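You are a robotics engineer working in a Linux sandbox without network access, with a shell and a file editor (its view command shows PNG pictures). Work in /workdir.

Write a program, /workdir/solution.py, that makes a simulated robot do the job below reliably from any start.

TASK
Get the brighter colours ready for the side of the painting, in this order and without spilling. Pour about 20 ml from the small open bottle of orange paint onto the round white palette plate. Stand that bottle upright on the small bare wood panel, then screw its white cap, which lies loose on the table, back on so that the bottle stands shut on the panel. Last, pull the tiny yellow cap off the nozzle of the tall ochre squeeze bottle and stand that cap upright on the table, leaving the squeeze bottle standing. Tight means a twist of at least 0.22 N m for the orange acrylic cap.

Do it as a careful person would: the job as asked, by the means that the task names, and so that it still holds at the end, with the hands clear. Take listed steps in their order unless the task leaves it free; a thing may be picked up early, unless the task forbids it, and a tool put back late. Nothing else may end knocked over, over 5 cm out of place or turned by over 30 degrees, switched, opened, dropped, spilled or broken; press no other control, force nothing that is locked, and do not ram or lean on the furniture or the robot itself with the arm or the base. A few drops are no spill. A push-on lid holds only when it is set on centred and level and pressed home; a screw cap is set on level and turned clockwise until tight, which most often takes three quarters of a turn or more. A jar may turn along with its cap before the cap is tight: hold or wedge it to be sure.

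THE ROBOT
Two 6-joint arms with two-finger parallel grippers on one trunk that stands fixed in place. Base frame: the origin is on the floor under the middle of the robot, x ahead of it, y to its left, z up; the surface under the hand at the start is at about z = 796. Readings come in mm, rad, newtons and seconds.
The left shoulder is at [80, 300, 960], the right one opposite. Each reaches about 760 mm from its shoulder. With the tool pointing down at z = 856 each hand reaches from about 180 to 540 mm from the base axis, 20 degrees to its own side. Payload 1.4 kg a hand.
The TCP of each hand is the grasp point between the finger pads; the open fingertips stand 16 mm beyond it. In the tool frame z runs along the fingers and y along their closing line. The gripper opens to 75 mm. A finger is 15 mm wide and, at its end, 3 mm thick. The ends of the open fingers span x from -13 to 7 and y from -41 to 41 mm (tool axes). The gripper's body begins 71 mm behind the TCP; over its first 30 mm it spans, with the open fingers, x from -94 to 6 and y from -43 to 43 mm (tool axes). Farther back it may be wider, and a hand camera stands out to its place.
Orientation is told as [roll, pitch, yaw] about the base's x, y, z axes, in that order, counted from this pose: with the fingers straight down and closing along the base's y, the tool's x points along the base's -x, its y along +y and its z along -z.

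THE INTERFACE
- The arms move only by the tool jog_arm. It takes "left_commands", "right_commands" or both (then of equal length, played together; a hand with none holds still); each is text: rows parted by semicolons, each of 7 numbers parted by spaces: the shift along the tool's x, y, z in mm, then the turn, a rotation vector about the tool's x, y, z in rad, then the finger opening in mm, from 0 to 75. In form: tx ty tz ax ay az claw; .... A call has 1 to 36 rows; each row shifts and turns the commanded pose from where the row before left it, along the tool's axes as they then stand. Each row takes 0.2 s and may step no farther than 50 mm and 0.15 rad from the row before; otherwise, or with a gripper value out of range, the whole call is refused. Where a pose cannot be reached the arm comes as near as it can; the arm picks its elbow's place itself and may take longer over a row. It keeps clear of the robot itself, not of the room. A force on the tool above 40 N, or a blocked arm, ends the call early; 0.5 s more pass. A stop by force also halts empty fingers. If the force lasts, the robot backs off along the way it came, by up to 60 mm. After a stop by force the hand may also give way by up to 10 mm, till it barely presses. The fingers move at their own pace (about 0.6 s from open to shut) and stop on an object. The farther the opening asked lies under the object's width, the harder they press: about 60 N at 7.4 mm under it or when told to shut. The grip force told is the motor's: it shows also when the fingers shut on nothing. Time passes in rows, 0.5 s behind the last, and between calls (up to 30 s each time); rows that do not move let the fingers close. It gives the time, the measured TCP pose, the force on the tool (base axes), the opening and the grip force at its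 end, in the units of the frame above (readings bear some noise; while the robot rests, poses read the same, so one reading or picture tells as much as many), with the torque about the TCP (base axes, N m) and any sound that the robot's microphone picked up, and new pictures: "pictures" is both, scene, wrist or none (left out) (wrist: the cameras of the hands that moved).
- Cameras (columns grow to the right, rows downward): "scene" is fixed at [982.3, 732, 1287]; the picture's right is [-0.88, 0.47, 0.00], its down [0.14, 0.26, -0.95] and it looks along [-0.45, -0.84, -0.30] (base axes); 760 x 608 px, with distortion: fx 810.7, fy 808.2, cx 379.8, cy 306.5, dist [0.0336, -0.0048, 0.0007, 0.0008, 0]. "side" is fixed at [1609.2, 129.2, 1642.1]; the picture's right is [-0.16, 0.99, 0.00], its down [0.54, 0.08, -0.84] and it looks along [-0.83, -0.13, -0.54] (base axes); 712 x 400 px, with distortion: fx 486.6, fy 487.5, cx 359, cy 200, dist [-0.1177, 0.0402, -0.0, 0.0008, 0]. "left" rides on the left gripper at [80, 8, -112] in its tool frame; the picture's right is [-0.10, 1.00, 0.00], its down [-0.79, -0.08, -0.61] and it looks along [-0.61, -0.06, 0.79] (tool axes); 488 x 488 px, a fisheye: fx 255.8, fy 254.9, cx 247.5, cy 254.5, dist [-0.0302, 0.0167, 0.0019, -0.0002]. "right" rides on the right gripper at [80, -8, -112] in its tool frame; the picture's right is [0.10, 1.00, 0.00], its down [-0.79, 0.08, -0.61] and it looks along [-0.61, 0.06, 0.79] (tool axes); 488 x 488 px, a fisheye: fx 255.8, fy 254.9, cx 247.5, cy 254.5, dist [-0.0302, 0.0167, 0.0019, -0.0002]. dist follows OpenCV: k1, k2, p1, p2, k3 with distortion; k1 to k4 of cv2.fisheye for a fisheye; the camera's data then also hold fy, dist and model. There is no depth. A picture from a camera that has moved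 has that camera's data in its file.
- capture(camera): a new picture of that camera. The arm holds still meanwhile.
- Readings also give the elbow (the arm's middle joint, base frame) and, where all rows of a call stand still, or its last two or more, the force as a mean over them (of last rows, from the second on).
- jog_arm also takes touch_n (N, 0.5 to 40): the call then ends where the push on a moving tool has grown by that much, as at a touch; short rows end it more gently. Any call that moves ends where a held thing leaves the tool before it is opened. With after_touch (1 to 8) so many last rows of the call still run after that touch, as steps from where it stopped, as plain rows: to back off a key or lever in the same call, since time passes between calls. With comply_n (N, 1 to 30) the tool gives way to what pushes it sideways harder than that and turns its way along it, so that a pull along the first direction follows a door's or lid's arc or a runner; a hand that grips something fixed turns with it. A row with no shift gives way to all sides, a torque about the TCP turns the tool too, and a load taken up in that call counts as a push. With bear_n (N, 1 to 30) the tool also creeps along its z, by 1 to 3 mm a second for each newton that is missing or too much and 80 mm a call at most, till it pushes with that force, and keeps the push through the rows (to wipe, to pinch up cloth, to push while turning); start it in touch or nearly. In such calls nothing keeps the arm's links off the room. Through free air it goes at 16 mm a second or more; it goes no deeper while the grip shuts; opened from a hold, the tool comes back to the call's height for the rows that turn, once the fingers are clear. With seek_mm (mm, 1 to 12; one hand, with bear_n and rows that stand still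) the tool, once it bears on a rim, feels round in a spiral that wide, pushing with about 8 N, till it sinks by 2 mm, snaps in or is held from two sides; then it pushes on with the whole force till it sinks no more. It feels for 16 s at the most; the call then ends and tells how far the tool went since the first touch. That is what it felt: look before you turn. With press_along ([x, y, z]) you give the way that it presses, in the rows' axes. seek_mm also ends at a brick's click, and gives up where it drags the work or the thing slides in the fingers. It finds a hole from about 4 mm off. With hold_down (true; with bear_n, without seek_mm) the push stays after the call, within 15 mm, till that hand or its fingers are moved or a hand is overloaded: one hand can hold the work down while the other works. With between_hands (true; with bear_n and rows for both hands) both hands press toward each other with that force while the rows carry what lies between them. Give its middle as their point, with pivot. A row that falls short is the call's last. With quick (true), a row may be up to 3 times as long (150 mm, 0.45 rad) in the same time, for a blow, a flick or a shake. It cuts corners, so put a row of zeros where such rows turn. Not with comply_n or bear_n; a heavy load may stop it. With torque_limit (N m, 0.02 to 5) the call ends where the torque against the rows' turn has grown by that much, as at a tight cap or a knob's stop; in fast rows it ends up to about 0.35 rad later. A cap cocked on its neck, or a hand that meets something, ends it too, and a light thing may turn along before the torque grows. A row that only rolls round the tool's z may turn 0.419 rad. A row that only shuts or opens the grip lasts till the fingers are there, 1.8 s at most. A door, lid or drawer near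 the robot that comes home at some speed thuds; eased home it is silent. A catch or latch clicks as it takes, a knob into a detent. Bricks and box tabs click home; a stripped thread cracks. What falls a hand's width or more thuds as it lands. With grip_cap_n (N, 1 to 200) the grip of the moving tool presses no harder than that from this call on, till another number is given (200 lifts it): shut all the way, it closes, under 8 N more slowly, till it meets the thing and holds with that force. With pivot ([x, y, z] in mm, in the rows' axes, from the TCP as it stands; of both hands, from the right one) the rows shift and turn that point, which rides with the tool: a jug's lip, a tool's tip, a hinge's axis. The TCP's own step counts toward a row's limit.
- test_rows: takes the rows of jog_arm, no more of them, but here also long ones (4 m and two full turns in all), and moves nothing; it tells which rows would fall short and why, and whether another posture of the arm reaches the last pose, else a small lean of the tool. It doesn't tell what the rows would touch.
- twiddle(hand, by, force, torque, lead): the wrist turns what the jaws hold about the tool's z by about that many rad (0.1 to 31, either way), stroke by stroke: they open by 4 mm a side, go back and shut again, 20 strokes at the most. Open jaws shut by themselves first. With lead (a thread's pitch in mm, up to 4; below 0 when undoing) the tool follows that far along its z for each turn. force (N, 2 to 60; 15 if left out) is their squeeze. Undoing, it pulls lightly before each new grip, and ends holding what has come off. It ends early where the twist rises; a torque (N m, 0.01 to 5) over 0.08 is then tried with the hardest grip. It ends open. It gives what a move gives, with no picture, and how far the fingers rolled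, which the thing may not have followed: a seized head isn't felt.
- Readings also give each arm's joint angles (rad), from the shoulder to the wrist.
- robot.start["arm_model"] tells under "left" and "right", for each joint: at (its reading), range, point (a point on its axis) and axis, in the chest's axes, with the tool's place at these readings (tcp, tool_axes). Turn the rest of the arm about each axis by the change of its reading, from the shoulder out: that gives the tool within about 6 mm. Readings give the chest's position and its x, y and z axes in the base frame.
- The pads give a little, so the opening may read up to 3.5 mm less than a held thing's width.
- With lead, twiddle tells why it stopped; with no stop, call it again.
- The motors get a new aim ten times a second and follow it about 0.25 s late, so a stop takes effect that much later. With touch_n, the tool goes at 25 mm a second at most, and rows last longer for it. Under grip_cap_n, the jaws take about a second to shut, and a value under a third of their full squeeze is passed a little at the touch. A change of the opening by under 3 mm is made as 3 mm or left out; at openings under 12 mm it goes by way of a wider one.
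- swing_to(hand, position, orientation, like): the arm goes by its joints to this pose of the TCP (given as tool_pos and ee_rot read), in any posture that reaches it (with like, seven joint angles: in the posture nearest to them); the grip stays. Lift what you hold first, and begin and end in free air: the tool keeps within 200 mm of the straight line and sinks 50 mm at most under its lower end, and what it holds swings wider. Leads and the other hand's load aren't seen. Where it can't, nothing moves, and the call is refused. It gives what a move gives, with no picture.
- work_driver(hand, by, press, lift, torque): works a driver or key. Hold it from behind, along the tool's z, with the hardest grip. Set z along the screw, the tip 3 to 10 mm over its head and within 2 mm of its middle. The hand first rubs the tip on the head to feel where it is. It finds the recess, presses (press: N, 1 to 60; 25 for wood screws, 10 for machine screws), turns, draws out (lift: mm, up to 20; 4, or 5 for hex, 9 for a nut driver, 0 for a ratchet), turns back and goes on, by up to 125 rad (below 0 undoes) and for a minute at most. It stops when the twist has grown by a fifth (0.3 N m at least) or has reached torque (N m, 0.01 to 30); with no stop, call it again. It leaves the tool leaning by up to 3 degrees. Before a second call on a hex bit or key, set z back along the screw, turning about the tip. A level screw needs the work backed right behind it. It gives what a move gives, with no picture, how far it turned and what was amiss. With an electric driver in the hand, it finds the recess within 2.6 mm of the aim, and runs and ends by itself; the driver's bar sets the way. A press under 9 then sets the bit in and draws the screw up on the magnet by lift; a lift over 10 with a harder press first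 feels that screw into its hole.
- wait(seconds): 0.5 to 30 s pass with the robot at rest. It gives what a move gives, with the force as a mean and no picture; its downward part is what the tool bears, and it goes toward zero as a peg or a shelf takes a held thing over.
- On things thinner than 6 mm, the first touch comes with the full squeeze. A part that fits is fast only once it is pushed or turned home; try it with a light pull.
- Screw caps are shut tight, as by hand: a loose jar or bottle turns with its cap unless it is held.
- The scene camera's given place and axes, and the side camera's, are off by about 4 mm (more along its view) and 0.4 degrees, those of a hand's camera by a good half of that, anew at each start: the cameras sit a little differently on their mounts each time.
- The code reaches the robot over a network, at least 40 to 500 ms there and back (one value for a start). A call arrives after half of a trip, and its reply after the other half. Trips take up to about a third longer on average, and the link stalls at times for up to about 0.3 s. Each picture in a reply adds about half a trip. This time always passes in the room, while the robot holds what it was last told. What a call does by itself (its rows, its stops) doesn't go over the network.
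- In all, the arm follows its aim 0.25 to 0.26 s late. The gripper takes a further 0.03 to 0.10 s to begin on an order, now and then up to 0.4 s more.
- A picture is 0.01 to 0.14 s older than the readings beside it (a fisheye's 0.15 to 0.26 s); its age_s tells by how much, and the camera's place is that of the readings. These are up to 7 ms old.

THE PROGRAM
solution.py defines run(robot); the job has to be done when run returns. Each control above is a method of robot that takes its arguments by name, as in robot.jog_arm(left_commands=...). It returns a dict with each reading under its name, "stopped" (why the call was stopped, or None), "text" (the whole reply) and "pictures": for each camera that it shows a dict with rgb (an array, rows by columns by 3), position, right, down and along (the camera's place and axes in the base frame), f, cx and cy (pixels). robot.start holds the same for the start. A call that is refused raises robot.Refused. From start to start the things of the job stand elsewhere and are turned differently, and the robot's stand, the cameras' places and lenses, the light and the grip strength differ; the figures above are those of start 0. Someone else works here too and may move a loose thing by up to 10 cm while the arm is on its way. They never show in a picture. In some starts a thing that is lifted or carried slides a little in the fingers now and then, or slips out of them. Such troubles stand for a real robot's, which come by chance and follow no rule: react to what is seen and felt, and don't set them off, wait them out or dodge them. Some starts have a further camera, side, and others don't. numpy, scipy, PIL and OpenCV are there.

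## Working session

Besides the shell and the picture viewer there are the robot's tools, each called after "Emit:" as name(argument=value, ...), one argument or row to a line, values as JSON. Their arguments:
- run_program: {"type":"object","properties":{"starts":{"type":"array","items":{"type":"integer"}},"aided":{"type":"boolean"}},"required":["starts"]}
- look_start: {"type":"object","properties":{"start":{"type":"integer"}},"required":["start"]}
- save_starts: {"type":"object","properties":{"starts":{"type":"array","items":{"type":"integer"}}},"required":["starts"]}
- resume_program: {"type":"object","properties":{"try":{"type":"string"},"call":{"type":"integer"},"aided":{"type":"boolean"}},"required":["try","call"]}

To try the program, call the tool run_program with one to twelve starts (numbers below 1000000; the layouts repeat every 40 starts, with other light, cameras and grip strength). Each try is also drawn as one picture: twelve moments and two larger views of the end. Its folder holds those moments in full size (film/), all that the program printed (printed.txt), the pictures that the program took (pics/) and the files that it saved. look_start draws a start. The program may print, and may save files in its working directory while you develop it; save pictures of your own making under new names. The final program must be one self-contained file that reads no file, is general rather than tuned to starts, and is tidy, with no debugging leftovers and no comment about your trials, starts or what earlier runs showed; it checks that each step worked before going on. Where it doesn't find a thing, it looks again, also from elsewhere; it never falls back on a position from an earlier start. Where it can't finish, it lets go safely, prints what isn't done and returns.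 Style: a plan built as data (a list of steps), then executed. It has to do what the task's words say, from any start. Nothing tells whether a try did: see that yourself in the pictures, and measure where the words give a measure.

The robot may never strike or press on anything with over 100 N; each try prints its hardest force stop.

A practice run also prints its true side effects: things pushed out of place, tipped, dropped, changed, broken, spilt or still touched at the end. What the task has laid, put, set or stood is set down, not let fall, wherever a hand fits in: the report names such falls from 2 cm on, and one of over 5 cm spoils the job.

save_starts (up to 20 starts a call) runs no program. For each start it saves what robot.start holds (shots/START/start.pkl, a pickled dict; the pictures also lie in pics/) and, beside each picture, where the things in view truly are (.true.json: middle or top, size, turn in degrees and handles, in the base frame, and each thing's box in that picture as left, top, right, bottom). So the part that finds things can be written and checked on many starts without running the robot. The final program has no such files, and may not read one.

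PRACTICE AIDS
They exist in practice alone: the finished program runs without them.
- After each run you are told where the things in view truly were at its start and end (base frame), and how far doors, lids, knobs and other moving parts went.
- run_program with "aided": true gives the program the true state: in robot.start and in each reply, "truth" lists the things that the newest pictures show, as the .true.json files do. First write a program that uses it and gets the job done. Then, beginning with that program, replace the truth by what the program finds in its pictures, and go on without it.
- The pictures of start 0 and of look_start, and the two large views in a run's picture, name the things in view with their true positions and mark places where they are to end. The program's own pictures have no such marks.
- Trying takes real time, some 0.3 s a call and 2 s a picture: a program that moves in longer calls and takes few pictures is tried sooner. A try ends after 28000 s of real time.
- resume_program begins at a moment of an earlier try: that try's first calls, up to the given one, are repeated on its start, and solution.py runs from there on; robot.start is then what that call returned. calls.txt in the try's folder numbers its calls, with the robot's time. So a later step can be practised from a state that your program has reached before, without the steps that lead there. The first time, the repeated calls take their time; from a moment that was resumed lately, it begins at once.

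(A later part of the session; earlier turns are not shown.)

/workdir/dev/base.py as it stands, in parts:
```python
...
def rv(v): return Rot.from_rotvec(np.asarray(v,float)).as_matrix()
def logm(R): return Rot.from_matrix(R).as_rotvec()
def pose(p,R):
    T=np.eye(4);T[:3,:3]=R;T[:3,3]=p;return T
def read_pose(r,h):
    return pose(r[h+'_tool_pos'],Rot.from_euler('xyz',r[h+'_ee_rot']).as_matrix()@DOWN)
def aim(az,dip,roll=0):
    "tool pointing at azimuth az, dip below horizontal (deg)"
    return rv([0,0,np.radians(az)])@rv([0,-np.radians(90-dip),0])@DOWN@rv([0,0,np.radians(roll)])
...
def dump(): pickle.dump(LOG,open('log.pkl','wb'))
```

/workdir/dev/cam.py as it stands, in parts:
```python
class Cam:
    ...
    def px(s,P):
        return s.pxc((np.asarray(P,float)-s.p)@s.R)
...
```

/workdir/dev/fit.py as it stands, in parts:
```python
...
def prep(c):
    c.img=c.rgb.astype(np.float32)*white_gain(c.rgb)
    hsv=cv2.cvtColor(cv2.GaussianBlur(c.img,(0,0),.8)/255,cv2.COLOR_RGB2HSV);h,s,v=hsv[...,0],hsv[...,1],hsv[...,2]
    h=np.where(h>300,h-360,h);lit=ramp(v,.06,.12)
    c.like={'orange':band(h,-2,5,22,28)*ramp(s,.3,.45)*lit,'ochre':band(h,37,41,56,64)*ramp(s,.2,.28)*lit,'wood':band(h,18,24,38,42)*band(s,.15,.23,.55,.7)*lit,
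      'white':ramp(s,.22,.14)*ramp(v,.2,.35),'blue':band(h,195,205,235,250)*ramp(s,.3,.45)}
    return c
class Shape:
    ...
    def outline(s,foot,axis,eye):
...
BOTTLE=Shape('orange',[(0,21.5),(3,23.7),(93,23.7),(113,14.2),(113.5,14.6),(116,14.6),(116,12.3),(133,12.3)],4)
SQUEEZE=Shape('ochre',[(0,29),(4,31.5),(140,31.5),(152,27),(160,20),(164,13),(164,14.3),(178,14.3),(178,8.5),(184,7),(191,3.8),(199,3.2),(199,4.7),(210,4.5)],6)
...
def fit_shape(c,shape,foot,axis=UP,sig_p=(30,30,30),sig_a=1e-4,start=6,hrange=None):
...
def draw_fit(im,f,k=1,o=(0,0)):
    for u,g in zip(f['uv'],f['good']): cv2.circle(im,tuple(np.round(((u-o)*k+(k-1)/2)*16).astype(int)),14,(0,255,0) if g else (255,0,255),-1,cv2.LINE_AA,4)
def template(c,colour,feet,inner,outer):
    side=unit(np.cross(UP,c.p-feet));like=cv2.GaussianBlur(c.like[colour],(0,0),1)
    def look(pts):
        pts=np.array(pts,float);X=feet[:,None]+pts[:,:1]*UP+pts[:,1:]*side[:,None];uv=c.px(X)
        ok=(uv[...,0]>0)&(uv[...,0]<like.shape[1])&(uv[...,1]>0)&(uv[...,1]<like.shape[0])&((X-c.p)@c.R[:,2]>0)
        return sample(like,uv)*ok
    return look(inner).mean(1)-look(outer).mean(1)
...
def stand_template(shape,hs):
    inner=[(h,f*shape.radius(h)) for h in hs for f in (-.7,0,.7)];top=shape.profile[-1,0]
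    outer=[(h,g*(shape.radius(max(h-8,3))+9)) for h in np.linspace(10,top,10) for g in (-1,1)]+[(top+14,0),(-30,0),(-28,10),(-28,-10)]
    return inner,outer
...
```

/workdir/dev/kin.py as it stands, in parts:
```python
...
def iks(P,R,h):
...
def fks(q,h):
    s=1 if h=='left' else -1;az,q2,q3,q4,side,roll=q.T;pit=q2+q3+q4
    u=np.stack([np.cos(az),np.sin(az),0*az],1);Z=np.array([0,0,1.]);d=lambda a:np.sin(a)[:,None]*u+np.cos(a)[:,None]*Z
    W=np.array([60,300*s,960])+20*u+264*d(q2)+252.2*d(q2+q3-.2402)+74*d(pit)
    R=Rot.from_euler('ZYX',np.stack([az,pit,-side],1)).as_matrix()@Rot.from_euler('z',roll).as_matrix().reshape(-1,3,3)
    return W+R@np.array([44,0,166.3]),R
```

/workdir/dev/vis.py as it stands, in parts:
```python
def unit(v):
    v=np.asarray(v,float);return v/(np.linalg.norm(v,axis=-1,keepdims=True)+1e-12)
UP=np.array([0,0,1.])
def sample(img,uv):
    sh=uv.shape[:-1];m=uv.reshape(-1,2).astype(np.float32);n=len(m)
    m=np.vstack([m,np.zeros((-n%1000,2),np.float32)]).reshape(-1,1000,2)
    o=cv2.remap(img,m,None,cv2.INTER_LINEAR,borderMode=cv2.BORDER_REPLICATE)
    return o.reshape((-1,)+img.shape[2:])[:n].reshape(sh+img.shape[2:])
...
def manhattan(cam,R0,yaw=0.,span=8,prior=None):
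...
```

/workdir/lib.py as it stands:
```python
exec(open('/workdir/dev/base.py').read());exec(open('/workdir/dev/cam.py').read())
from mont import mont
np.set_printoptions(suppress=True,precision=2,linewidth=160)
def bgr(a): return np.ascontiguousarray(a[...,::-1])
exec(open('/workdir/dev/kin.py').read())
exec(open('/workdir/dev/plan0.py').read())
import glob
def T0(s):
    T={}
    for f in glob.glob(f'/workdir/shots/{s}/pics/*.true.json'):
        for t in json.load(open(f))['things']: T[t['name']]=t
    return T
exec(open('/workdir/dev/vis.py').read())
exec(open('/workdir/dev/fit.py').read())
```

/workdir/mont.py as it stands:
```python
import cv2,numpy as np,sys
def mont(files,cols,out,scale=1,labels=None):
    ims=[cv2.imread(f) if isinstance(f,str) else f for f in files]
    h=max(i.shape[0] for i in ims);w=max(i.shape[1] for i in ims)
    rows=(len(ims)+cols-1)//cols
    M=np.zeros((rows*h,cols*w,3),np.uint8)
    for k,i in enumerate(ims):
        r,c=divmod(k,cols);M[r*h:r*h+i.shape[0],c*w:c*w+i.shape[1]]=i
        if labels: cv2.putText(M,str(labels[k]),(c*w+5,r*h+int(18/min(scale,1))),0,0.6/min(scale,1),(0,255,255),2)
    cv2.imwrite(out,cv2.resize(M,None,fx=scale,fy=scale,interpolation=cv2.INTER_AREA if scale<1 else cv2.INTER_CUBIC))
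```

Emit:
run_program(
  starts=[32,1,12,7],
  aided=true,
)

```text
start 32: the program ran to its end; ended at 208 s after 39 calls; force stops 0; side effects: none; picture: runs/007_start32/film.png
truly, at the start (base frame, mm): orange acrylic bottle middle [399.0, 28.0, 871.0], turned -23.0 degrees; palette plate middle [800.0, -152.0, 816.0], turned -90.0 degrees; bare wood panel middle [480.0, -200.0, 804.0], turned 5.0 degrees; yellow paint squeeze bottle middle [617.0, -217.0, 903.0], turned 157.0 degrees; orange acrylic cap middle [500.0, -310.0, 808.0], turned -90.0 degrees; green flat brush middle [452.0, 407.0, 810.0], turned 28.0 degrees; nozzle cap middle [617.0, -217.0, 1005.0], turned 157.0 degrees; taped painting middle [670.0, 208.0, 802.0], turned -92.0 degrees; paper towel roll middle [691.0, -363.0, 939.0], turned -90.0 degrees; roll's loose sheet middle [689.0, -398.0, 940.0], its own corners [[732.0, -357.0, 801.0], [636.0, -388.0, 800.0], [627.0, -379.0, 1076.0], [726.0, -346.0, 1078.0]], 7% lying open; black pencil middle [605.0, 538.0, 804.0], turned 4.0 degrees; red tube plug middle [546.0, 596.0, 810.0], turned 12.0 degrees; gesso jar lid middle [488.0, 638.0, 829.0], turned -90.0 degrees; gesso jar middle [488.0, 638.0, 816.0], turned -90.0 degrees; clear brush guard middle [617.0, 582.0, 806.0], turned 13.0 degrees; brown pointed brush middle [623.0, 614.0, 808.0], turned -168.0 degrees
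truly, at the end (base frame, mm): orange acrylic bottle middle [399.0, 28.0, 871.0], turned -23.0 degrees; palette plate middle [800.0, -152.0, 816.0], turned -90.0 degrees; bare wood panel middle [480.0, -200.0, 804.0], turned 5.0 degrees; yellow paint squeeze bottle middle [617.0, -217.0, 903.0], turned 157.0 degrees; green flat brush middle [452.0, 407.0, 810.0], turned 28.0 degrees; taped painting middle [670.0, 208.0, 802.0], turned -92.0 degrees; nozzle cap middle [617.0, -217.0, 1005.0], turned 157.0 degrees; black pencil middle [605.0, 538.0, 804.0], turned 4.0 degrees; orange acrylic cap middle [500.0, -310.0, 808.0], turned -90.0 degrees

start 1: the program ran to its end; ended at 195 s after 40 calls; force stops 0; side effects: none; picture: runs/007_start1/film.png
truly, at the start (base frame, mm): orange acrylic bottle middle [470.0, -20.0, 871.0], turned -90.0 degrees; palette plate middle [750.0, -152.0, 816.0], turned -90.0 degrees; bare wood panel middle [465.0, -189.0, 804.0], turned -162.0 degrees; yellow paint squeeze bottle middle [605.0, -262.0, 903.0], turned -90.0 degrees; orange acrylic cap middle [450.0, -310.0, 808.0], turned -90.0 degrees; green flat brush middle [402.0, 407.0, 810.0], turned 28.0 degrees; nozzle cap middle [605.0, -262.0, 1005.0], turned -90.0 degrees; taped painting middle [620.0, 208.0, 802.0], turned -92.0 degrees; paper towel roll middle [641.0, -363.0, 939.0], turned -90.0 degrees; roll's loose sheet middle [639.0, -398.0, 940.0], its own corners [[682.0, -357.0, 801.0], [586.0, -388.0, 800.0], [577.0, -379.0, 1076.0], [676.0, -346.0, 1078.0]], 7% lying open; black pencil middle [555.0, 538.0, 804.0], turned 4.0 degrees; red tube plug middle [496.0, 596.0, 810.0], turned 12.0 degrees; clear brush guard middle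 [567.0, 582.0, 806.0], turned 13.0 degrees; gesso jar lid middle [438.0, 638.0, 829.0], turned -90.0 degrees; gesso jar middle [438.0, 638.0, 816.0], turned -90.0 degrees; brown pointed brush middle [573.0, 614.0, 808.0], turned -168.0 degrees
truly, at the end (base frame, mm): orange acrylic bottle middle [470.0, -20.0, 871.0], turned -90.0 degrees; palette plate middle [750.0, -152.0, 816.0], turned -90.0 degrees; bare wood panel middle [465.0, -189.0, 804.0], turned -162.0 degrees; yellow paint squeeze bottle middle [605.0, -262.0, 903.0], turned -90.0 degrees; nozzle cap middle [605.0, -262.0, 1005.0], turned -90.0 degrees; taped painting middle [620.0, 208.0, 802.0], turned -92.0 degrees; orange acrylic cap middle [450.0, -310.0, 808.0], turned -90.0 degrees

start 12: the program ran to its end; ended at 194 s after 39 calls; force stops 0; side effects: none; picture: runs/007_start12/film.png
truly, at the start (base frame, mm): orange acrylic bottle middle [520.0, -20.0, 871.0], turned -90.0 degrees; palette plate middle [800.0, -152.0, 816.0], turned -90.0 degrees; bare wood panel middle [480.0, -185.0, 804.0], turned 169.0 degrees; yellow paint squeeze bottle middle [634.0, -222.0, 903.0], turned -175.0 degrees; orange acrylic cap middle [500.0, -310.0, 808.0], turned -90.0 degrees; green flat brush middle [452.0, 407.0, 810.0], turned 28.0 degrees; nozzle cap middle [634.0, -222.0, 1005.0], turned -175.0 degrees; taped painting middle [670.0, 208.0, 802.0], turned -92.0 degrees; paper towel roll middle [691.0, -363.0, 939.0], turned -90.0 degrees; roll's loose sheet middle [689.0, -398.0, 940.0], its own corners [[732.0, -357.0, 801.0], [636.0, -388.0, 800.0], [627.0, -379.0, 1076.0], [726.0, -346.0, 1078.0]], 7% lying open; black pencil middle [605.0, 538.0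, 804.0], turned 4.0 degrees; red tube plug middle [546.0, 596.0, 810.0], turned 12.0 degrees; gesso jar lid middle [488.0, 638.0, 829.0], turned -90.0 degrees; gesso jar middle [488.0, 638.0, 816.0], turned -90.0 degrees; clear brush guard middle [617.0, 582.0, 806.0], turned 13.0 degrees; brown pointed brush middle [623.0, 614.0, 808.0], turned -168.0 degrees
truly, at the end (base frame, mm): orange acrylic bottle middle [520.0, -20.0, 871.0], turned -90.0 degrees; palette plate middle [800.0, -152.0, 816.0], turned -90.0 degrees; bare wood panel middle [480.0, -185.0, 804.0], turned 169.0 degrees; yellow paint squeeze bottle middle [634.0, -222.0, 903.0], turned -175.0 degrees; taped painting middle [670.0, 208.0, 802.0], turned -92.0 degrees; nozzle cap middle [634.0, -222.0, 1005.0], turned -175.0 degrees; green flat brush middle [452.0, 407.0, 810.0], turned 28.0 degrees; orange acrylic cap middle [500.0, -310.0, 808.0], turned -90.0 degrees

start 7: the program ran to its end; ended at 205 s after 40 calls; force stops 0; side effects: none; picture: runs/007_start7/film.png
truly, at the start (base frame, mm): orange acrylic bottle middle [470.0, -20.0, 871.0], turned -90.0 degrees; palette plate middle [750.0, -152.0, 816.0], turned -90.0 degrees; bare wood panel middle [440.0, -185.0, 804.0], turned 0.0 degrees; yellow paint squeeze bottle middle [578.0, -268.0, 903.0], turned -1.0 degrees; orange acrylic cap middle [450.0, -310.0, 808.0], turned -90.0 degrees; green flat brush middle [402.0, 407.0, 810.0], turned 28.0 degrees; nozzle cap middle [578.0, -268.0, 1005.0], turned -1.0 degrees; taped painting middle [620.0, 208.0, 802.0], turned -92.0 degrees; paper towel roll middle [641.0, -363.0, 939.0], turned -90.0 degrees; roll's loose sheet middle [639.0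, -398.0, 940.0], its own corners [[682.0, -357.0, 801.0], [586.0, -388.0, 800.0], [577.0, -379.0, 1076.0], [676.0, -346.0, 1078.0]], 7% lying open; black pencil middle [555.0, 538.0, 804.0], turned 4.0 degrees; red tube plug middle [496.0, 596.0, 810.0], turned 12.0 degrees; clear brush guard middle [567.0, 582.0, 806.0], turned 13.0 degrees; gesso jar lid middle [438.0, 638.0, 829.0], turned -90.0 degrees; gesso jar middle [438.0, 638.0, 816.0], turned -90.0 degrees; brown pointed brush middle [573.0, 614.0, 808.0], turned -168.0 degrees
truly, at the end (base frame, mm): orange acrylic bottle middle [470.0, -20.0, 871.0], turned -90.0 degrees; palette plate middle [750.0, -152.0, 816.0], turned -90.0 degrees; bare wood panel middle [440.0, -185.0, 804.0], turned 0.0 degrees; yellow paint squeeze bottle middle [578.0, -268.0, 903.0], turned -1.0 degrees; taped painting middle [620.0, 208.0, 802.0], turned -92.0 degrees; green flat brush middle [402.0, 407.0, 810.0], turned 28.0 degrees; nozzle cap middle [578.0, -268.0, 1005.0], turned -1.0 degrees; black pencil middle [555.0, 538.0, 804.0], turned 4.0 degrees; orange acrylic cap middle [450.0, -310.0, 808.0], turned -90.0 degrees
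```

```bash
ls /workdir/runs
```

```text
003_start32
004_start1
005_start1
006_start1
006_start12
006_start32
006_start7
007_start1
007_start12
007_start32
007_start7
```

```bash
cd /workdir; cat > cal1.py <<'E'
from lib import *
D=[];ims=[];RES={}
for s in (32,1,12,7):
    L=pickle.load(open(f'runs/007_start{s}/log.pkl','rb'));t=T0(s)
    for h,r in L[1:]:
        c=prep(Cam(r['pictures'][h]));R0=c.R.copy();R,H,_=manhattan(c,c.R,span=11);c.R=R;ob=[];im=bgr(c.rgb)
        for n,sh,hs,z in [('orange acrylic bottle',BOTTLE,[6,48,84,92,100,106,124],805),('yellow paint squeeze bottle',SQUEEZE,[10,35,60,85,110,130,145],800)]:
            p=np.array([*t[n]['centre'][:2],z]);G=p+np.mgrid[-30:31:5,-30:31:5,-20:36:5].reshape(3,-1).T
            sc=template(c,sh.colour,G,*stand_template(sh,hs))-np.linalg.norm(G-p,axis=1)*.001
            f=fit_shape(c,sh,G[sc.argmax()],sig_p=20,sig_a=.02)
            if f['q']>.8 and sc.max()>.7 and f['n']>.75*len(f['h']):
                ob.append((n,p,f['foot'],f['axis'],f['H']));draw_fit(im,f)
                RES.setdefault(n,[]).append(dict(s=s,c=c,f=f))
        D.append(dict(s=s,h=h,T=read_pose(r,h),R0=R0,R=R,H=H,p=c.p,ob=ob,F=r[h+'_wrist_force'],cmd=r['cmd']));ims.append(im)
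        if s==32:print(h,np.degrees(logm(R@R0.T)).round(1),*[(o[1]-o[2]).round(0) for o in ob],*[np.degrees(o[3][:2]).round(1) for o in ob])
pickle.dump(D,open('cal.pkl','wb'))
for n in RES:
    for d in RES[n]: d['c'].like=None;d['c'].img=None
pickle.dump({n:[(d['c'].__dict__,d['f']) for d in v] for n,v in RES.items()},open('calfit.pkl','wb'))
mont(ims[36:48],6,'v/a.png',0.66)
E
timeout 500 python3 cal1.py
```

```text
right [-5.1 -0.2  4.6] [-2. -8. -9.] [-2.3 -0.5]
right [-4.2 -1.   4.4] [-10. -37.  -8.] [ -8. -27.  -4.] [-5.6 -7.9] [ 0.1 -2.2]
right [-2.3  0.7  3.3] [10. -2. -3.] [ 4. -4. -1.] [-0.4 -1.6] [0.9 0.9]
right [-6.7  1.7  3. ] [11.  5. 10.] [1.3 2. ]
right [-6.2  1.9  3.3] [ -3. -12.   1.] [-0.1  0. ]
right [-6.4 -0.7  3.7] [  3. -19. -11.] [ -6. -25. -10.] [-1.5 -0.9] [-0.6 -0.7]
right [-1.   0.6  4.2] [ 12. -13. -12.] [ 0.4 -1.9]
right [-2.3  0.3  3.4] [13. -3. -2.] [ 9. -1. -3.] [ 0.8 -1. ] [-0.5 -1. ]
right [-4.4  1.6  3.5] [6. 0. 8.] [ 3. -1.  4.] [-0.7 -1.2] [0.7 1.8]
right [-2.5  0.4  2.7] [11. -5. -7.] [ 2. -7. -3.] [-0.1 -0.2] [0.8 0.2]
right [-3.4 -0.2  3.2] [10. -2. -4.] [ 6. -6.  1.] [-0.5 -2.2] [1.6 0.9]
right [-3.9 -1.5  3.3] [  6.  -4. -14.] [ 1. -8. -7.] [-1.2 -1.3] [ 0.7 -0.5]
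right [-3.6  0.8  4.8] [  8. -12.   5.] [ 1.6 -0.3]
right [-4.5 -0.8  4.2] [-18. -31.   4.] [ -1. -12.  -4.] [-7.1 -5.8] [ 1.  -0.8]
right [-2.3 -0.5  3. ] [  6.  -6. -15.] [-0.3  0.1]
right [-2.7  0.1  4. ] [15. -4. -4.] [11. -6. -1.] [-0.1 -1.3] [1.6 0.4]
right [-5.  -1.5  1.9] [  2. -17. -10.] [-1.7 -0.8]
right [-5.   1.2  3.3] [9. 2. 7.] [0.8 0.4]
right [-3.9 -1.   4.2] [  9. -20. -14.] [ -0. -28.  -7.] [-1.1 -2.5] [ 0.2 -2.1]
right [-3.5 -0.3  5.2] [13. -1. -3.] [ 6. -7. -1.] [-0. -1.] [ 0.3 -0.3]
right [-5.7  2.8  1.8] [ -4. -10.  -7.] [ 0.1 -0.5]
right [-3.8 -0.3  4.3] [ 10. -14. -12.] [  1. -21.  -4.] [-1.1 -3.4] [ 0.9 -1.4]
left [3.4 0.9 3. ] [-15.   2.  93.] [ -7. -10.  -3.] [ 0.3 -1.1] [ 0.9 -1.2]
left [2.  2.3 2. ] [ 1. -7.  0.] [-0. -4.  1.] [ 0.5 -0.7] [ 0.2 -0.7]
left [-2.   2.   1.6] [ -3.   7. -18.] [0.8 0.1]
left [1.9 2.2 3.1] [-8.  6. -1.] [-15.   2.  -3.] [-0.2 -0.9] [ 0.4 -0.4]
left [2.2 1.2 2.9] [-0. 12.  7.] [-9.  8.  0.] [ 0.1 -1.3] [ 0.7 -0.7]
left [1.2 3.  1.9] [-6.  4. -5.] [-9.  3. -8.] [ 0.1 -2. ] [ 0.1 -0.1]
left [1.1 1.7 1.6] [-2.  7.  0.] [ 1. 10. -4.] [0.6 0.3] [1. 0.]
left [1.7 1.1 2.2] [-6.  7.  2.] [-6.  9. -3.] [ 0.6 -0. ] [ 0.8 -0.3]
left [6.  0.3 1.2] [ -4. -16.   9.] [-0.2 -2.5]
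left [3.8 1.1 2.4] [-1. -6. -2.] [-0.9  1.2]
left [ 2.4 -0.2 -0.3] [-2.  5. -0.] [ 7. 12. -5.] [-0.6 -0.4] [-0.1 -1.3]
left [ 1.8  0.  -0.1] [ 1.  9. -8.] [ 0.5 -0.6]
left [0.3 3.2 2.4] [-2. -2. -3.] [-5. -1. -0.] [ 1.1 -0.6] [0.4 0.4]
left [3.1 0.3 3.5] [-11.  -5.   5.] [-0.1 -1.1]
```

View /workdir/v/a.png

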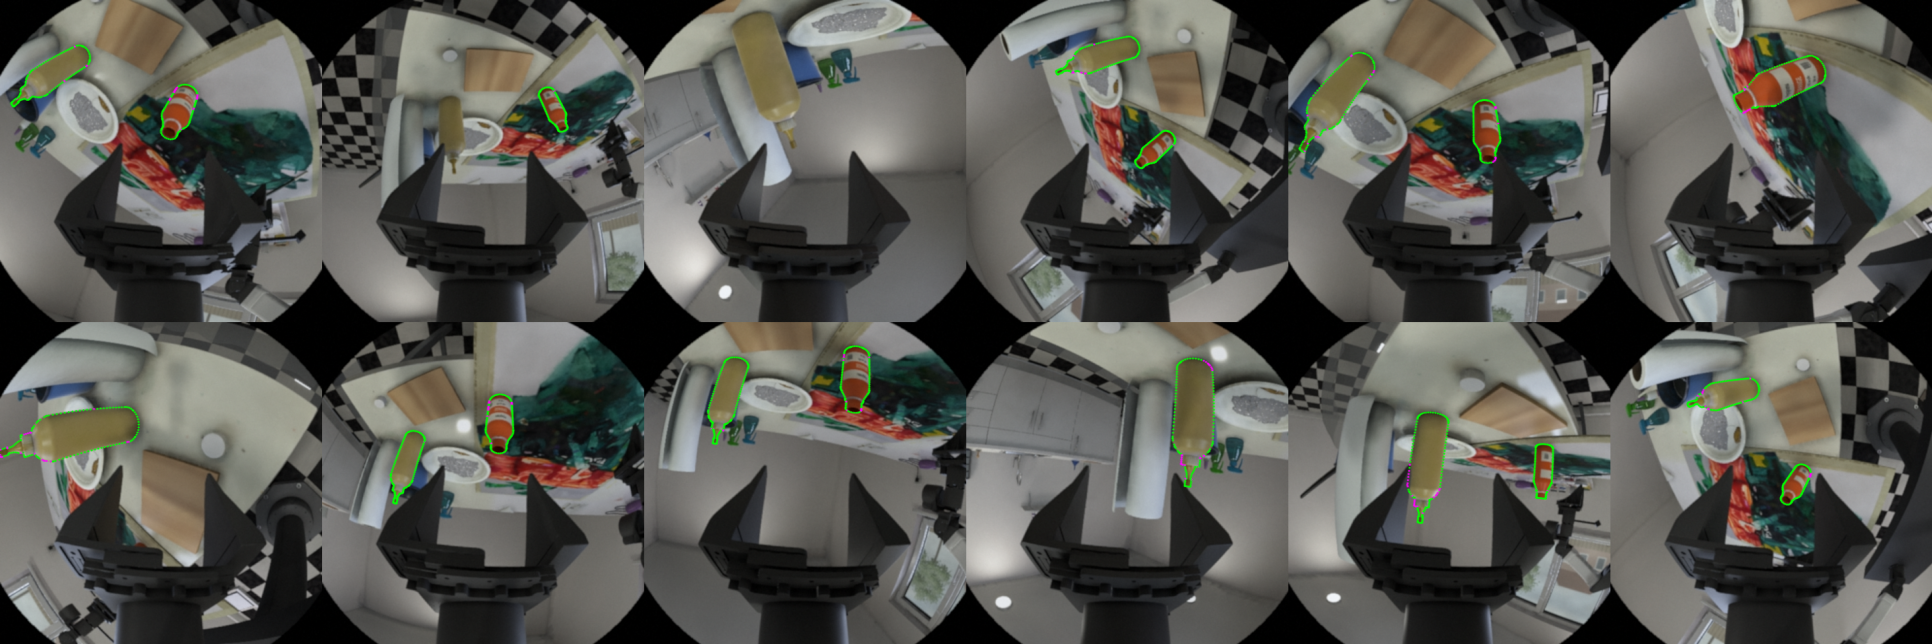

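```bash
cd /workdir; cat > cal2.py <<'E'
from lib import *
import sys
F=pickle.load(open('calfit.pkl','rb'))
def sdist(r,h,prof):
    p=np.vstack([[prof[0,0],-5],prof,[prof[-1,0],-5]]);a=p[:-1];d=p[1:]-a;X=np.stack([h,r],-1)[...,None,:]-a
    t=np.clip((X*d).sum(-1)/((d*d).sum(-1)+1e-9),0,1);dist=np.linalg.norm(X-t[...,None]*d,axis=-1).min(-1)
    return np.where(r<np.interp(h,prof[:,0]+np.arange(len(prof))*1e-4,prof[:,1],left=-1,right=-1),-dist,dist)
mk={'orange acrylic bottle':(BOTTLE,lambda x:[(0,x[0]),(x[1],23.8),(x[2],23.8),(x[3],x[4]),(x[5],x[6]),(x[5],x[7]),(x[8],x[7]),(x[8],x[9]),(133,x[9])],[21.5,3,90,97,22,113,14,14.6,116,12.3]),
'yellow paint squeeze bottle':(SQUEEZE,lambda x:[(0,x[0]),(x[1],31.5),(x[2],31.5),(x[3],x[4]),(x[5],x[6]),(x[7],13),(x[7],x[8]),(x[9],x[8]),(x[9],x[10]),(x[11],x[12]),(x[13],x[14]),(x[15],x[16]),(x[15],x[17]),(210.3,x[18])],[29,4,140,152,27,160,20,164,14.3,178,8.5,184,7,191,3.8,199,3.2,4.7,4.5])}
for n,(sh,fn,x0) in mk.items():
    x=np.array(x0,float);items=sorted(F[n],key=lambda a:-a[1]['scale'].mean())[:40];data=[]
    for cd,f in items:
        c=Cam.__new__(Cam);c.__dict__=cd;data.append([prep(c),f['foot'],UP])
    for it in range(5):
        sh.profile=np.array(fn(x));A=np.eye(len(x)+1)/2**2;b=np.r_[(np.array(x0)-x)/4,0];rs=[]
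        for d in data:
            c=d[0];f=fit_shape(c,sh,d[1],UP,sig_p=20,sig_a=.007,start=3);d[1]=f['foot']
            P,N,h=sh.outline(f['foot'],f['axis'],c.p)
            if len(P)!=len(f['h']):
                k=[np.linalg.norm(c.px(f['foot']+P)-u,axis=1).argmin() for u in f['uv']];P,N,h=P[k],N[k],h[k]
            g=f['good'];P,N,h,sc,res=P[g],N[g],h[g],f['scale'][g],f['res'][g];r=np.linalg.norm(P-h[:,None]*f['axis'],axis=1)
            ray=unit(f['foot']+P-c.p);X=(P+.2*N)[:,None]+np.linspace(-6,6,13)[:,None]*ray[:,None];hh=X@f['axis'];rr=np.sqrt(np.maximum((X*X).sum(-1)-hh**2,0))
            s0=sdist(rr,hh,sh.profile).min(1);Jx=np.stack([-(sdist(rr,hh,np.array(fn(x+e*.05))).min(1)-s0)/.05*sc for e in np.eye(len(x))]+[np.ones(len(h))],1)
            B=np.linalg.svd(UP[None])[2][1:];Jp=np.hstack([N,(N@B.T)*h[:,None]])*sc[:,None];w=1/(1+(res/.5)**2)/.6**2
            Hp=Jp.T@(Jp*w[:,None])+np.diag([1e-4]*3+[1/.007**2]*2);C=Jp.T@(Jx*w[:,None]);gp=Jp.T@(w*res)-np.r_[0,0,0,B@f['axis']/.007**2]
            A+=Jx.T@(Jx*w[:,None])-C.T@np.linalg.solve(Hp,C);b+=Jx.T@(w*res)-C.T@np.linalg.solve(Hp,gp);rs+=list(res)
        dx=np.linalg.solve(A,b);x+=np.clip(dx[:-1]*1.3,-1.5,1.5);print(np.std(rs).round(3),len(rs),'bias',dx[-1].round(2))
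    print(np.round(fn(x),1).tolist())
E
timeout 550 python3 cal2.py
```

```text
0.399 4654 bias 0.17
0.374 4665 bias 0.21
0.368 4637 bias 0.21
0.375 4545 bias 0.22
0.37 4794 bias 0.24
[[0.0, 20.8], [5.2, 23.8], [91.6, 23.8], [96.4, 22.3], [116.0, 12.5], [116.0, 15.0], [116.1, 15.0], [116.1, 11.4], [133.0, 11.4]]
0.382 5348 bias -0.25
0.36 5157 bias -0.22
0.347 5127 bias -0.2
0.346 5176 bias -0.2
0.347 5159 bias -0.19
[[0.0, 29.6], [3.2, 31.5], [144.2, 31.5], [154.5, 26.3], [158.6, 23.2], [165.7, 13.0], [165.7, 14.5], [179.2, 14.5], [179.2, 9.0], [183.9, 8.0], [187.9, 4.9], [199.7, 3.3], [199.7, 3.9], [210.3, 4.5]]
```

```bash
cd /workdir; python3 - <<'E'
import re
s=open('dev/fit.py').read()
s=re.sub(r"BOTTLE=Shape.*","BOTTLE=Shape('orange',[(0,21),(4,23.8),(92,23.8),(96.5,22.3),(114,13.5),(114,14.8),(116,14.8),(116,11.7),(133,11.7)],4)",s)
s=re.sub(r"SQUEEZE=Shape.*","SQUEEZE=Shape('ochre',[(0,29.6),(3.2,31.5),(144,31.5),(154.5,26.3),(158.6,23.2),(165.5,13),(165.5,14.5),(179.2,14.5),(179.2,9),(183.9,8),(188,4.9),(199.5,3.3),(199.5,4.3),(210.3,4.4)],6)",s)
open('dev/fit.py','w').write(s)
from lib import *
F=pickle.load(open('calfit.pkl','rb'));ims=[]
for n,sh,lo,hi in [('orange acrylic bottle',BOTTLE,80,140),('yellow paint squeeze bottle',SQUEEZE,155,215)]:
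    its=sorted(F[n],key=lambda a:np.linalg.norm(a[0]['p']-a[1]['foot']-[0,0,hi-20])+1.5*abs(a[0]['p'][2]-a[1]['foot'][2]-hi+20))[:4]
    for cd,f in its:
        c=Cam.__new__(Cam);c.__dict__=cd;prep(c);f=fit_shape(c,sh,f['foot'],UP,20,.01,3);side=unit(np.cross(f['axis'],c.p-f['foot']));k=8
        hh,rr=np.mgrid[hi:lo:-1/k,-28:28:1/k];im=bgr(sample(c.rgb,c.px(f['foot']+hh[...,None]*f['axis']+rr[...,None]*side)))
        for g in(-1,1):
            for h,r in sh.profile: cv2.circle(im,(int((28+g*r)*k),int((hi-h)*k)),2,(0,255,0),-1)
        ims.append(im);print((c.p-f['foot']).round())
mont(ims,4,'v/a.png')
E
```

```text
[-167.  184.  146.]
[ 48. 235. 156.]
[-63. 277. 133.]
[-174. -115.  179.]
[-206. -110.  199.]
[-209.   84.  208.]
[-139.  199.  206.]
[-168.  -33.  249.]
```

View /workdir/v/a.png

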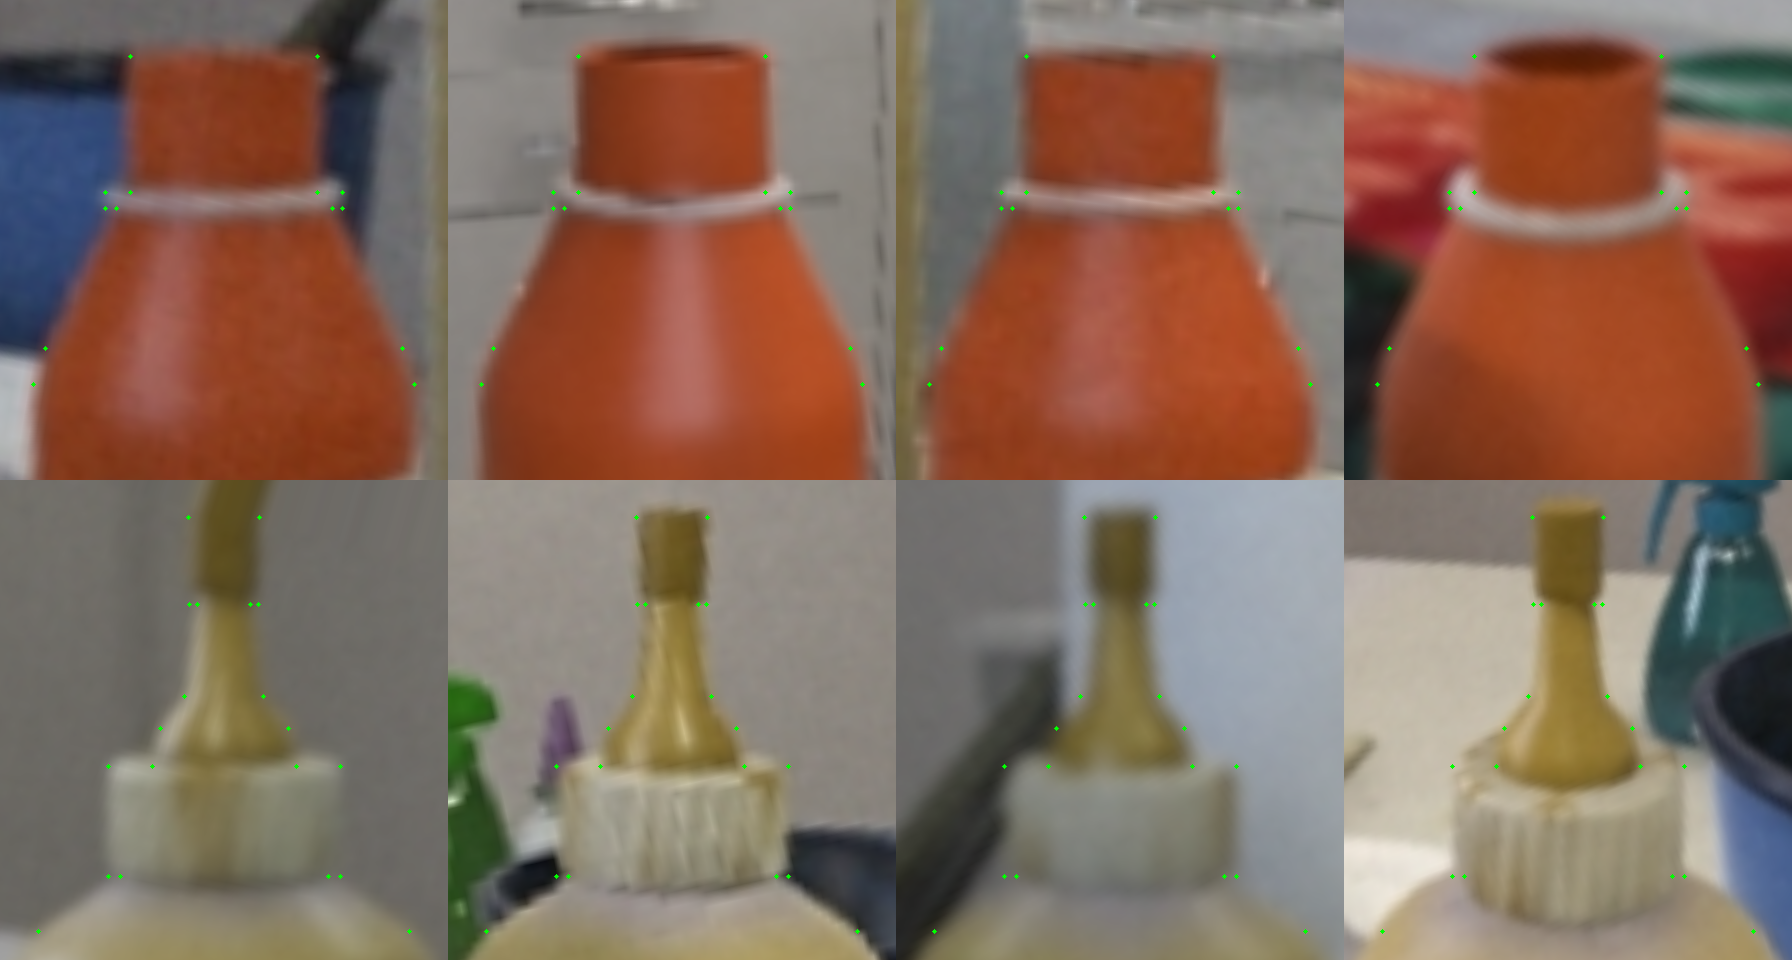

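```bash
cd /workdir; sed -i 's/(114,13.5),(114,14.8),(116,14.8),(116,11.7)/(114.5,13.3),(114.5,14.7),(116.7,14.7),(116.7,11.8)/; s/(133,11.7)/(133,11.8)/' dev/fit.py; timeout 300 python3 cal1.py >/dev/null; cat > cal3.py <<'E'
from lib import *
from scipy.optimize import least_squares
D=pickle.load(open('cal.pkl','rb'))
def joints(q,h):
    s=1 if h=='left' else -1;az,q2,q3,q4,side,roll=q;pit=q2+q3+q4
    u=np.array([np.cos(az),np.sin(az),0]);v=np.cross(UP,u);d=lambda a:np.sin(a)*u+np.cos(a)*UP
    B=np.array([60,300*s,960.]);S=B+20*u;E=S+264*d(q2);J=E+252.2*d(q2+q3-.2402);W=J+74*d(pit);P,R=fks(q[None],h);P=P[0];R=R[0]
    ax=np.array([UP,v,v,v,-d(pit+np.pi/2),R[:,2]]);pt=np.array([B,S,E,J,W,W])
    m=[(1.2,(S+E)/2,1),(.95,(E+J)/2,2),(.45,(J+W)/2,3),(.4,W,4),(.6,W+R@[4,0,80],5)]
    tau=np.array([sum(np.cross(c-pt[j],[0,0,-9.81e-3*k])@ax[j] for k,c,l in m if l>=j) for j in range(6)])
    return ax,pt,tau
for variant in ['off','off+cam','off+cam+flex','off+cam+flex+play','all']:
  print(variant)
  for s in (32,1,12,7):
    for h in ['right','left']:
        rows=[];ys=[];ws=[];kind=[]
        for d in D:
            if d['s']!=s or d['h']!=h: continue
            T=d['T'];q=iks(T[None,:3,3],T[None,:3,:3],h)[0][0];ax,pt,tau=joints(q,h);R=T[:3,:3]
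            def cols(p):
                Jq=np.vstack([ax.T,np.cross(ax,p-pt).T]);C=np.zeros((6,6));C[:3,:3]=R;C[3:,3:]=R;C[3:,:3]=np.cross(R.T,p-d['p']).T
                B=np.zeros((6,6));B[:3,:3]=np.eye(3);B[3:,3:]=np.eye(3);B[3:,:3]=np.cross(np.eye(3),p-pt[0]).T
                return np.hstack([Jq,C,(Jq*tau)[:,1:],(Jq*np.tanh(tau/.02))[:,3:],B])
            rows.append(cols(d['p'])[:3]);ys.append(logm(d['R']@d['R0'].T));ws.append(np.full(3,1/.005));kind+=[0]*3
            for n,p,foot,axis,H in d['ob']:
                mid=UP*(66 if 'orange' in n else 105);c=foot+np.linalg.norm(mid)*axis;c0=d['p']+d['R0']@d['R'].T@(c-d['p']);e=p+mid-c0
                w=rv(ys[-1] if kind[-1]==0 else w0);w0=logm(w);e=e-(c-c0-np.cross(w0,c-d['p']))
                v=unit(c-d['p']);Bm=np.linalg.svd(v[None])[2];dist=np.linalg.norm(c-d['p'])
                rows.append(Bm@cols(c)[3:]);ys.append(Bm@e);ws.append(1/np.array([1+(dist/200)**2,1.2,1.2]));kind+=[1,2,2]
        A=np.vstack(rows);y=np.concatenate(ys);w=np.concatenate(ws);kind=np.array(kind);z=1e-7
        sig=np.r_[[.04]*6,[.004 if variant!='off' else z]*3,[2 if variant!='off' else z]*3,np.array([.004,.004,.01,.01,.03])*(1 if 'flex' in variant or variant=='all' else z),[.01 if 'play' in variant or variant=='all' else z]*3,np.array([.01]*3+[6]*3)*(1 if variant=='all' else z)]
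        k=np.ones(len(y))
        for _ in range(10):
            W=(w*k)[:,None];x=np.linalg.solve((A*W).T@(A*W)+np.diag(1/sig**2),(A*W).T@(y*w*k));r=y-A@x;k=1/np.sqrt(1+(r*w/2)**2)
        mad=lambda v:1.48*np.median(np.abs(v))
        print(s,h[0],'rot %.2f depth %.1f lat %.1f'%(np.degrees(mad(r[kind==0])),mad(r[kind==1]),mad(r[kind==2])),*([np.degrees(x[:6]).round(1),np.degrees(x[6:9]).round(1),x[9:12].round(1),np.degrees(x[12:17]).round(2),np.degrees(x[17:20]).round(2),np.degrees(x[20:23]).round(1),x[23:].round(0)] if variant=='all' else []),end='\n' if variant=='all' else '; ')
  print()
E
python3 cal3.py
```

```text
off
32 r rot 0.54 depth 5.6 lat 3.1; 32 l rot 0.61 depth 5.6 lat 2.5; 1 r rot 0.56 depth 13.4 lat 1.4; 1 l rot 0.94 depth 8.1 lat 2.7; 12 r rot 0.53 depth 10.2 lat 2.5; 12 l rot 1.52 depth 10.9 lat 1.3; 7 r rot 0.61 depth 10.1 lat 1.3; 7 l rot 0.45 depth 6.0 lat 3.6; 
off+cam
32 r rot 0.49 depth 7.8 lat 1.9; 32 l rot 0.59 depth 3.4 lat 1.8; 1 r rot 0.55 depth 13.8 lat 1.4; 1 l rot 1.03 depth 5.0 lat 2.0; 12 r rot 0.54 depth 9.9 lat 1.7; 12 l rot 0.90 depth 8.4 lat 1.6; 7 r rot 0.62 depth 10.7 lat 0.9; 7 l rot 0.41 depth 4.9 lat 2.9; 
off+cam+flex
32 r rot 0.56 depth 7.6 lat 1.6; 32 l rot 0.70 depth 4.9 lat 1.4; 1 r rot 0.53 depth 14.2 lat 1.2; 1 l rot 0.94 depth 4.7 lat 2.2; 12 r rot 0.52 depth 10.0 lat 1.2; 12 l rot 0.82 depth 8.3 lat 1.3; 7 r rot 0.52 depth 10.3 lat 0.9; 7 l rot 0.32 depth 5.5 lat 2.4; 
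off+cam+flex+play
32 r rot 0.56 depth 7.6 lat 1.6; 32 l rot 0.63 depth 4.5 lat 1.4; 1 r rot 0.54 depth 14.4 lat 1.1; 1 l rot 0.76 depth 6.2 lat 1.8; 12 r rot 0.49 depth 9.8 lat 1.2; 12 l rot 0.84 depth 8.1 lat 1.0; 7 r rot 0.52 depth 10.2 lat 0.9; 7 l rot 0.32 depth 5.4 lat 2.4; 
all
32 r rot 0.41 depth 7.0 lat 0.9 [ 1.  -0.1  0.2  2.3 -2.  -4.1] [-0.2 -0.3 -0. ] [ 2.1 -0.7  0.4] [ 0.04  0.04  0.    0.19 -0.04] [ 0.14 -0.05  0.06] [-0.1 -0.7  0.1] [11. -1. -4.]
32 l rot 0.60 depth 5.9 lat 1.3 [-0.7  0.2  0.2  1.7  2.3 -1.5] [-0.1 -0.2 -0. ] [ 3.6  0.7 -2.1] [ 0.01 -0.02  0.19  0.23  0.06] [0.11 0.11 0.32] [ 0.6 -0.5 -0. ] [7. 0. 1.]
1 r rot 0.49 depth 14.4 lat 1.0 [ 0.1 -0.1  1.5 -0.7  1.1 -3.7] [-0. -0. -0.] [-0.5 -1.1  0.5] [ 0.02 -0.02 -0.04  0.09  0.13] [0.36 0.21 0.46] [-0.2 -1.   0. ] [ 4. -0.  0.]
1 l rot 0.65 depth 7.0 lat 1.2 [ 0.1  0.6  0.9 -0.1  1.5 -1.4] [ 0.2 -0.3 -0.1] [ 4.9  2.6 -1.2] [ 0.06 -0.04  0.19 -0.19 -0.01] [-0.    0.19 -0.02] [ 0.2 -1.3  0. ] [-2. -4.  2.]
12 r rot 0.44 depth 10.5 lat 1.0 [ 0.2  0.1 -0.2  1.7  0.6 -3.8] [-0.1 -0.3 -0. ] [ 3.5 -0.2 -4.2] [ 0.03  0.07 -0.05  0.05  0.08] [0.1  0.11 0.4 ] [-0.  -0.8  0. ] [ 7. -2. -3.]
12 l rot 0.75 depth 8.2 lat 1.0 [-0.6  0.9  0.2 -1.   2.3  1.9] [-0.1 -0.4  0. ] [ 1.9 -0.2 -0.7] [ 0.03 -0.05  0.26 -0.21  0.11] [-0.06  0.14  0.56] [ 0.2 -1.5 -0. ] [-7. -5. -1.]
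7 r rot 0.54 depth 10.1 lat 0.7 [ 0.4 -0.4  0.5 -0.6 -0.4  0. ] [ 0.  -0.4 -0. ] [-1.   0.3 -1.7] [ 0.07 -0.03  0.24  0.19  0.08] [-0.04 -0.03  0.37] [ 0.2 -0.9  0. ] [-2. -1. -5.]
7 l rot 0.33 depth 5.7 lat 1.1 [0.  0.5 0.1 3.7 1.4 3.1] [-0.1 -0.1  0. ] [ 5.9  1.1 -3.2] [0.03 0.03 0.54 0.19 0.11] [0.23 0.08 0.52] [ 0.4 -0.9  0. ] [15. -3. -1.]
```

```bash
cd /workdir
python3 - <<'E'
from lib import *
D=pickle.load(open('cal.pkl','rb'))
Q=lambda T,h:iks(T[None,:3,3],T[None,:3,:3],h)[0][0]
for s in (32,1,12,7):
  for h in('right','left'):
    d=[x for x in D if x['s']==s and x['h']==h];qc=np.array([Q(x['cmd'],h) for x in d]);qr=np.array([Q(x['T'],h) for x in d])
    e=np.degrees(qc-qr)[1:];sg=np.sign(np.diff(qc,axis=0));big=np.abs(np.diff(qc,axis=0))>.04
    o=[]
    for j in range(6):
        A=np.c_[sg[big[:,j],j],np.ones(big[:,j].sum())];x=np.linalg.lstsq(A,e[big[:,j],j],rcond=None)[0];o.append('%5.2f %5.2f(%.2f)'%(*x,np.std(e[big[:,j],j]-A@x)))
    print(s,h[0],' | '.join(o))
L=pickle.load(open('runs/004_start1/log.pkl','rb'))
for tag,r in L[:4]:print(tag,r['right_joint angles'])
print(Q(pose([470,-20,972],aim(30,18)),'right').round(3))
E
```

```text
32 r  0.26 -0.12(0.15) |  0.50 -0.09(0.32) |  0.36  0.25(0.57) |  0.47 -0.27(0.42) |  0.41  0.09(0.18) |  0.29 -0.07(0.21)
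32 l  0.22  0.15(0.17) |  0.65  0.31(0.35) |  0.71 -0.41(0.47) |  0.60  0.18(0.50) |  0.39 -0.23(0.17) |  0.38 -0.00(0.27)
1 r  0.21 -0.03(0.15) |  0.52 -0.07(0.24) |  0.46 -0.12(0.27) |  0.40  0.15(0.33) |  0.33 -0.01(0.21) |  0.34  0.01(0.22)
1 l  0.16 -0.07(0.12) |  0.56 -0.26(0.15) |  0.33  0.30(0.22) |  0.36 -0.19(0.21) |  0.32  0.11(0.16) |  0.33 -0.02(0.13)
12 r  0.19 -0.00(0.15) |  0.77  0.10(0.45) |  0.78 -0.38(0.64) |  0.64  0.14(0.46) |  0.36 -0.04(0.21) |  0.37  0.04(0.23)
12 l  0.21  0.13(0.14) |  0.53  0.13(0.28) |  0.55 -0.12(0.27) |  0.36 -0.06(0.37) |  0.58 -0.16(0.17) |  0.23  0.13(0.22)
7 r  0.22 -0.03(0.13) |  0.62  0.26(0.26) |  0.63 -0.55(0.41) |  0.54  0.18(0.31) |  0.47 -0.09(0.20) |  0.25 -0.03(0.16)
7 l  0.23  0.10(0.08) |  0.70  0.13(0.22) |  0.62 -0.27(0.34) |  0.61  0.21(0.17) |  0.37 -0.10(0.11) |  0.30  0.15(0.16)
pre [0.665, 0.197, 0.0, 2.592, -0.906, 1.703, 0.049]
at [0.634, 0.403, 0.0, 2.288, -0.815, 1.677, 0.042]
grip [0.635, 0.403, 0.0, 2.283, -0.801, 1.674, 0.04]
lift [0.634, 0.197, 0.0, 2.206, -0.447, 1.672, 0.04]
[ 0.63  0.18  2.18 -0.47 -0.1   0.03]
```

```bash
cd /workdir; python3 - <<'E'
from lib import *
exec(open('cal3.py').read().split("for variant")[0])
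Q=lambda T,h:iks(T[None,:3,3],T[None,:3,:3],h)[0][0]
for s in (32,1,12,7):
    L=pickle.load(open(f'runs/007_start{s}/log.pkl','rb'));E=[];TT=[]
    for h,r in L[1:]:
        T=read_pose(r,h);q=Q(T,h);ax,pt,_=joints(q,h);F=np.array(r.get(h+'_mean force',r[h+'_wrist_force']));M=np.array(r[h+'_wrist_torque'])
        TT.append(-(np.cross(ax,T[:3,3]-pt)@F/1000+ax@M));E.append(Q(r['cmd'],h)-q)
    E=np.array(E);TT=np.array(TT)
    print(s,'k',(E*TT).sum(0)/(E*E).sum(0),'corr',np.array([np.corrcoef(E[:,j],TT[:,j])[0,1] for j in range(6)]),'sd tau',TT.std(0))
E
```

```text
32 k [ 28.85 -32.91  69.97 -43.48  -2.09   8.87] corr [ 0.3  -0.6   0.63 -0.44 -0.11  0.36] sd tau [0.49 0.64 1.55 1.17 0.18 0.17]
1 k [ 33.74 -16.5  113.54 -46.35   1.98   5.74] corr [ 0.35 -0.32  0.8  -0.46  0.06  0.3 ] sd tau [0.4  0.62 1.38 0.95 0.21 0.12]
12 k [ 49.64 -22.    58.72 -35.11  -5.65  10.49] corr [ 0.36 -0.51  0.67 -0.44 -0.21  0.51] sd tau [0.64 0.5  1.33 0.94 0.25 0.15]
7 k [ 26.87 -39.59  80.17 -65.74  -1.52   3.06] corr [ 0.24 -0.74  0.82 -0.65 -0.09  0.11] sd tau [0.48 0.6  1.47 1.09 0.12 0.13]
```

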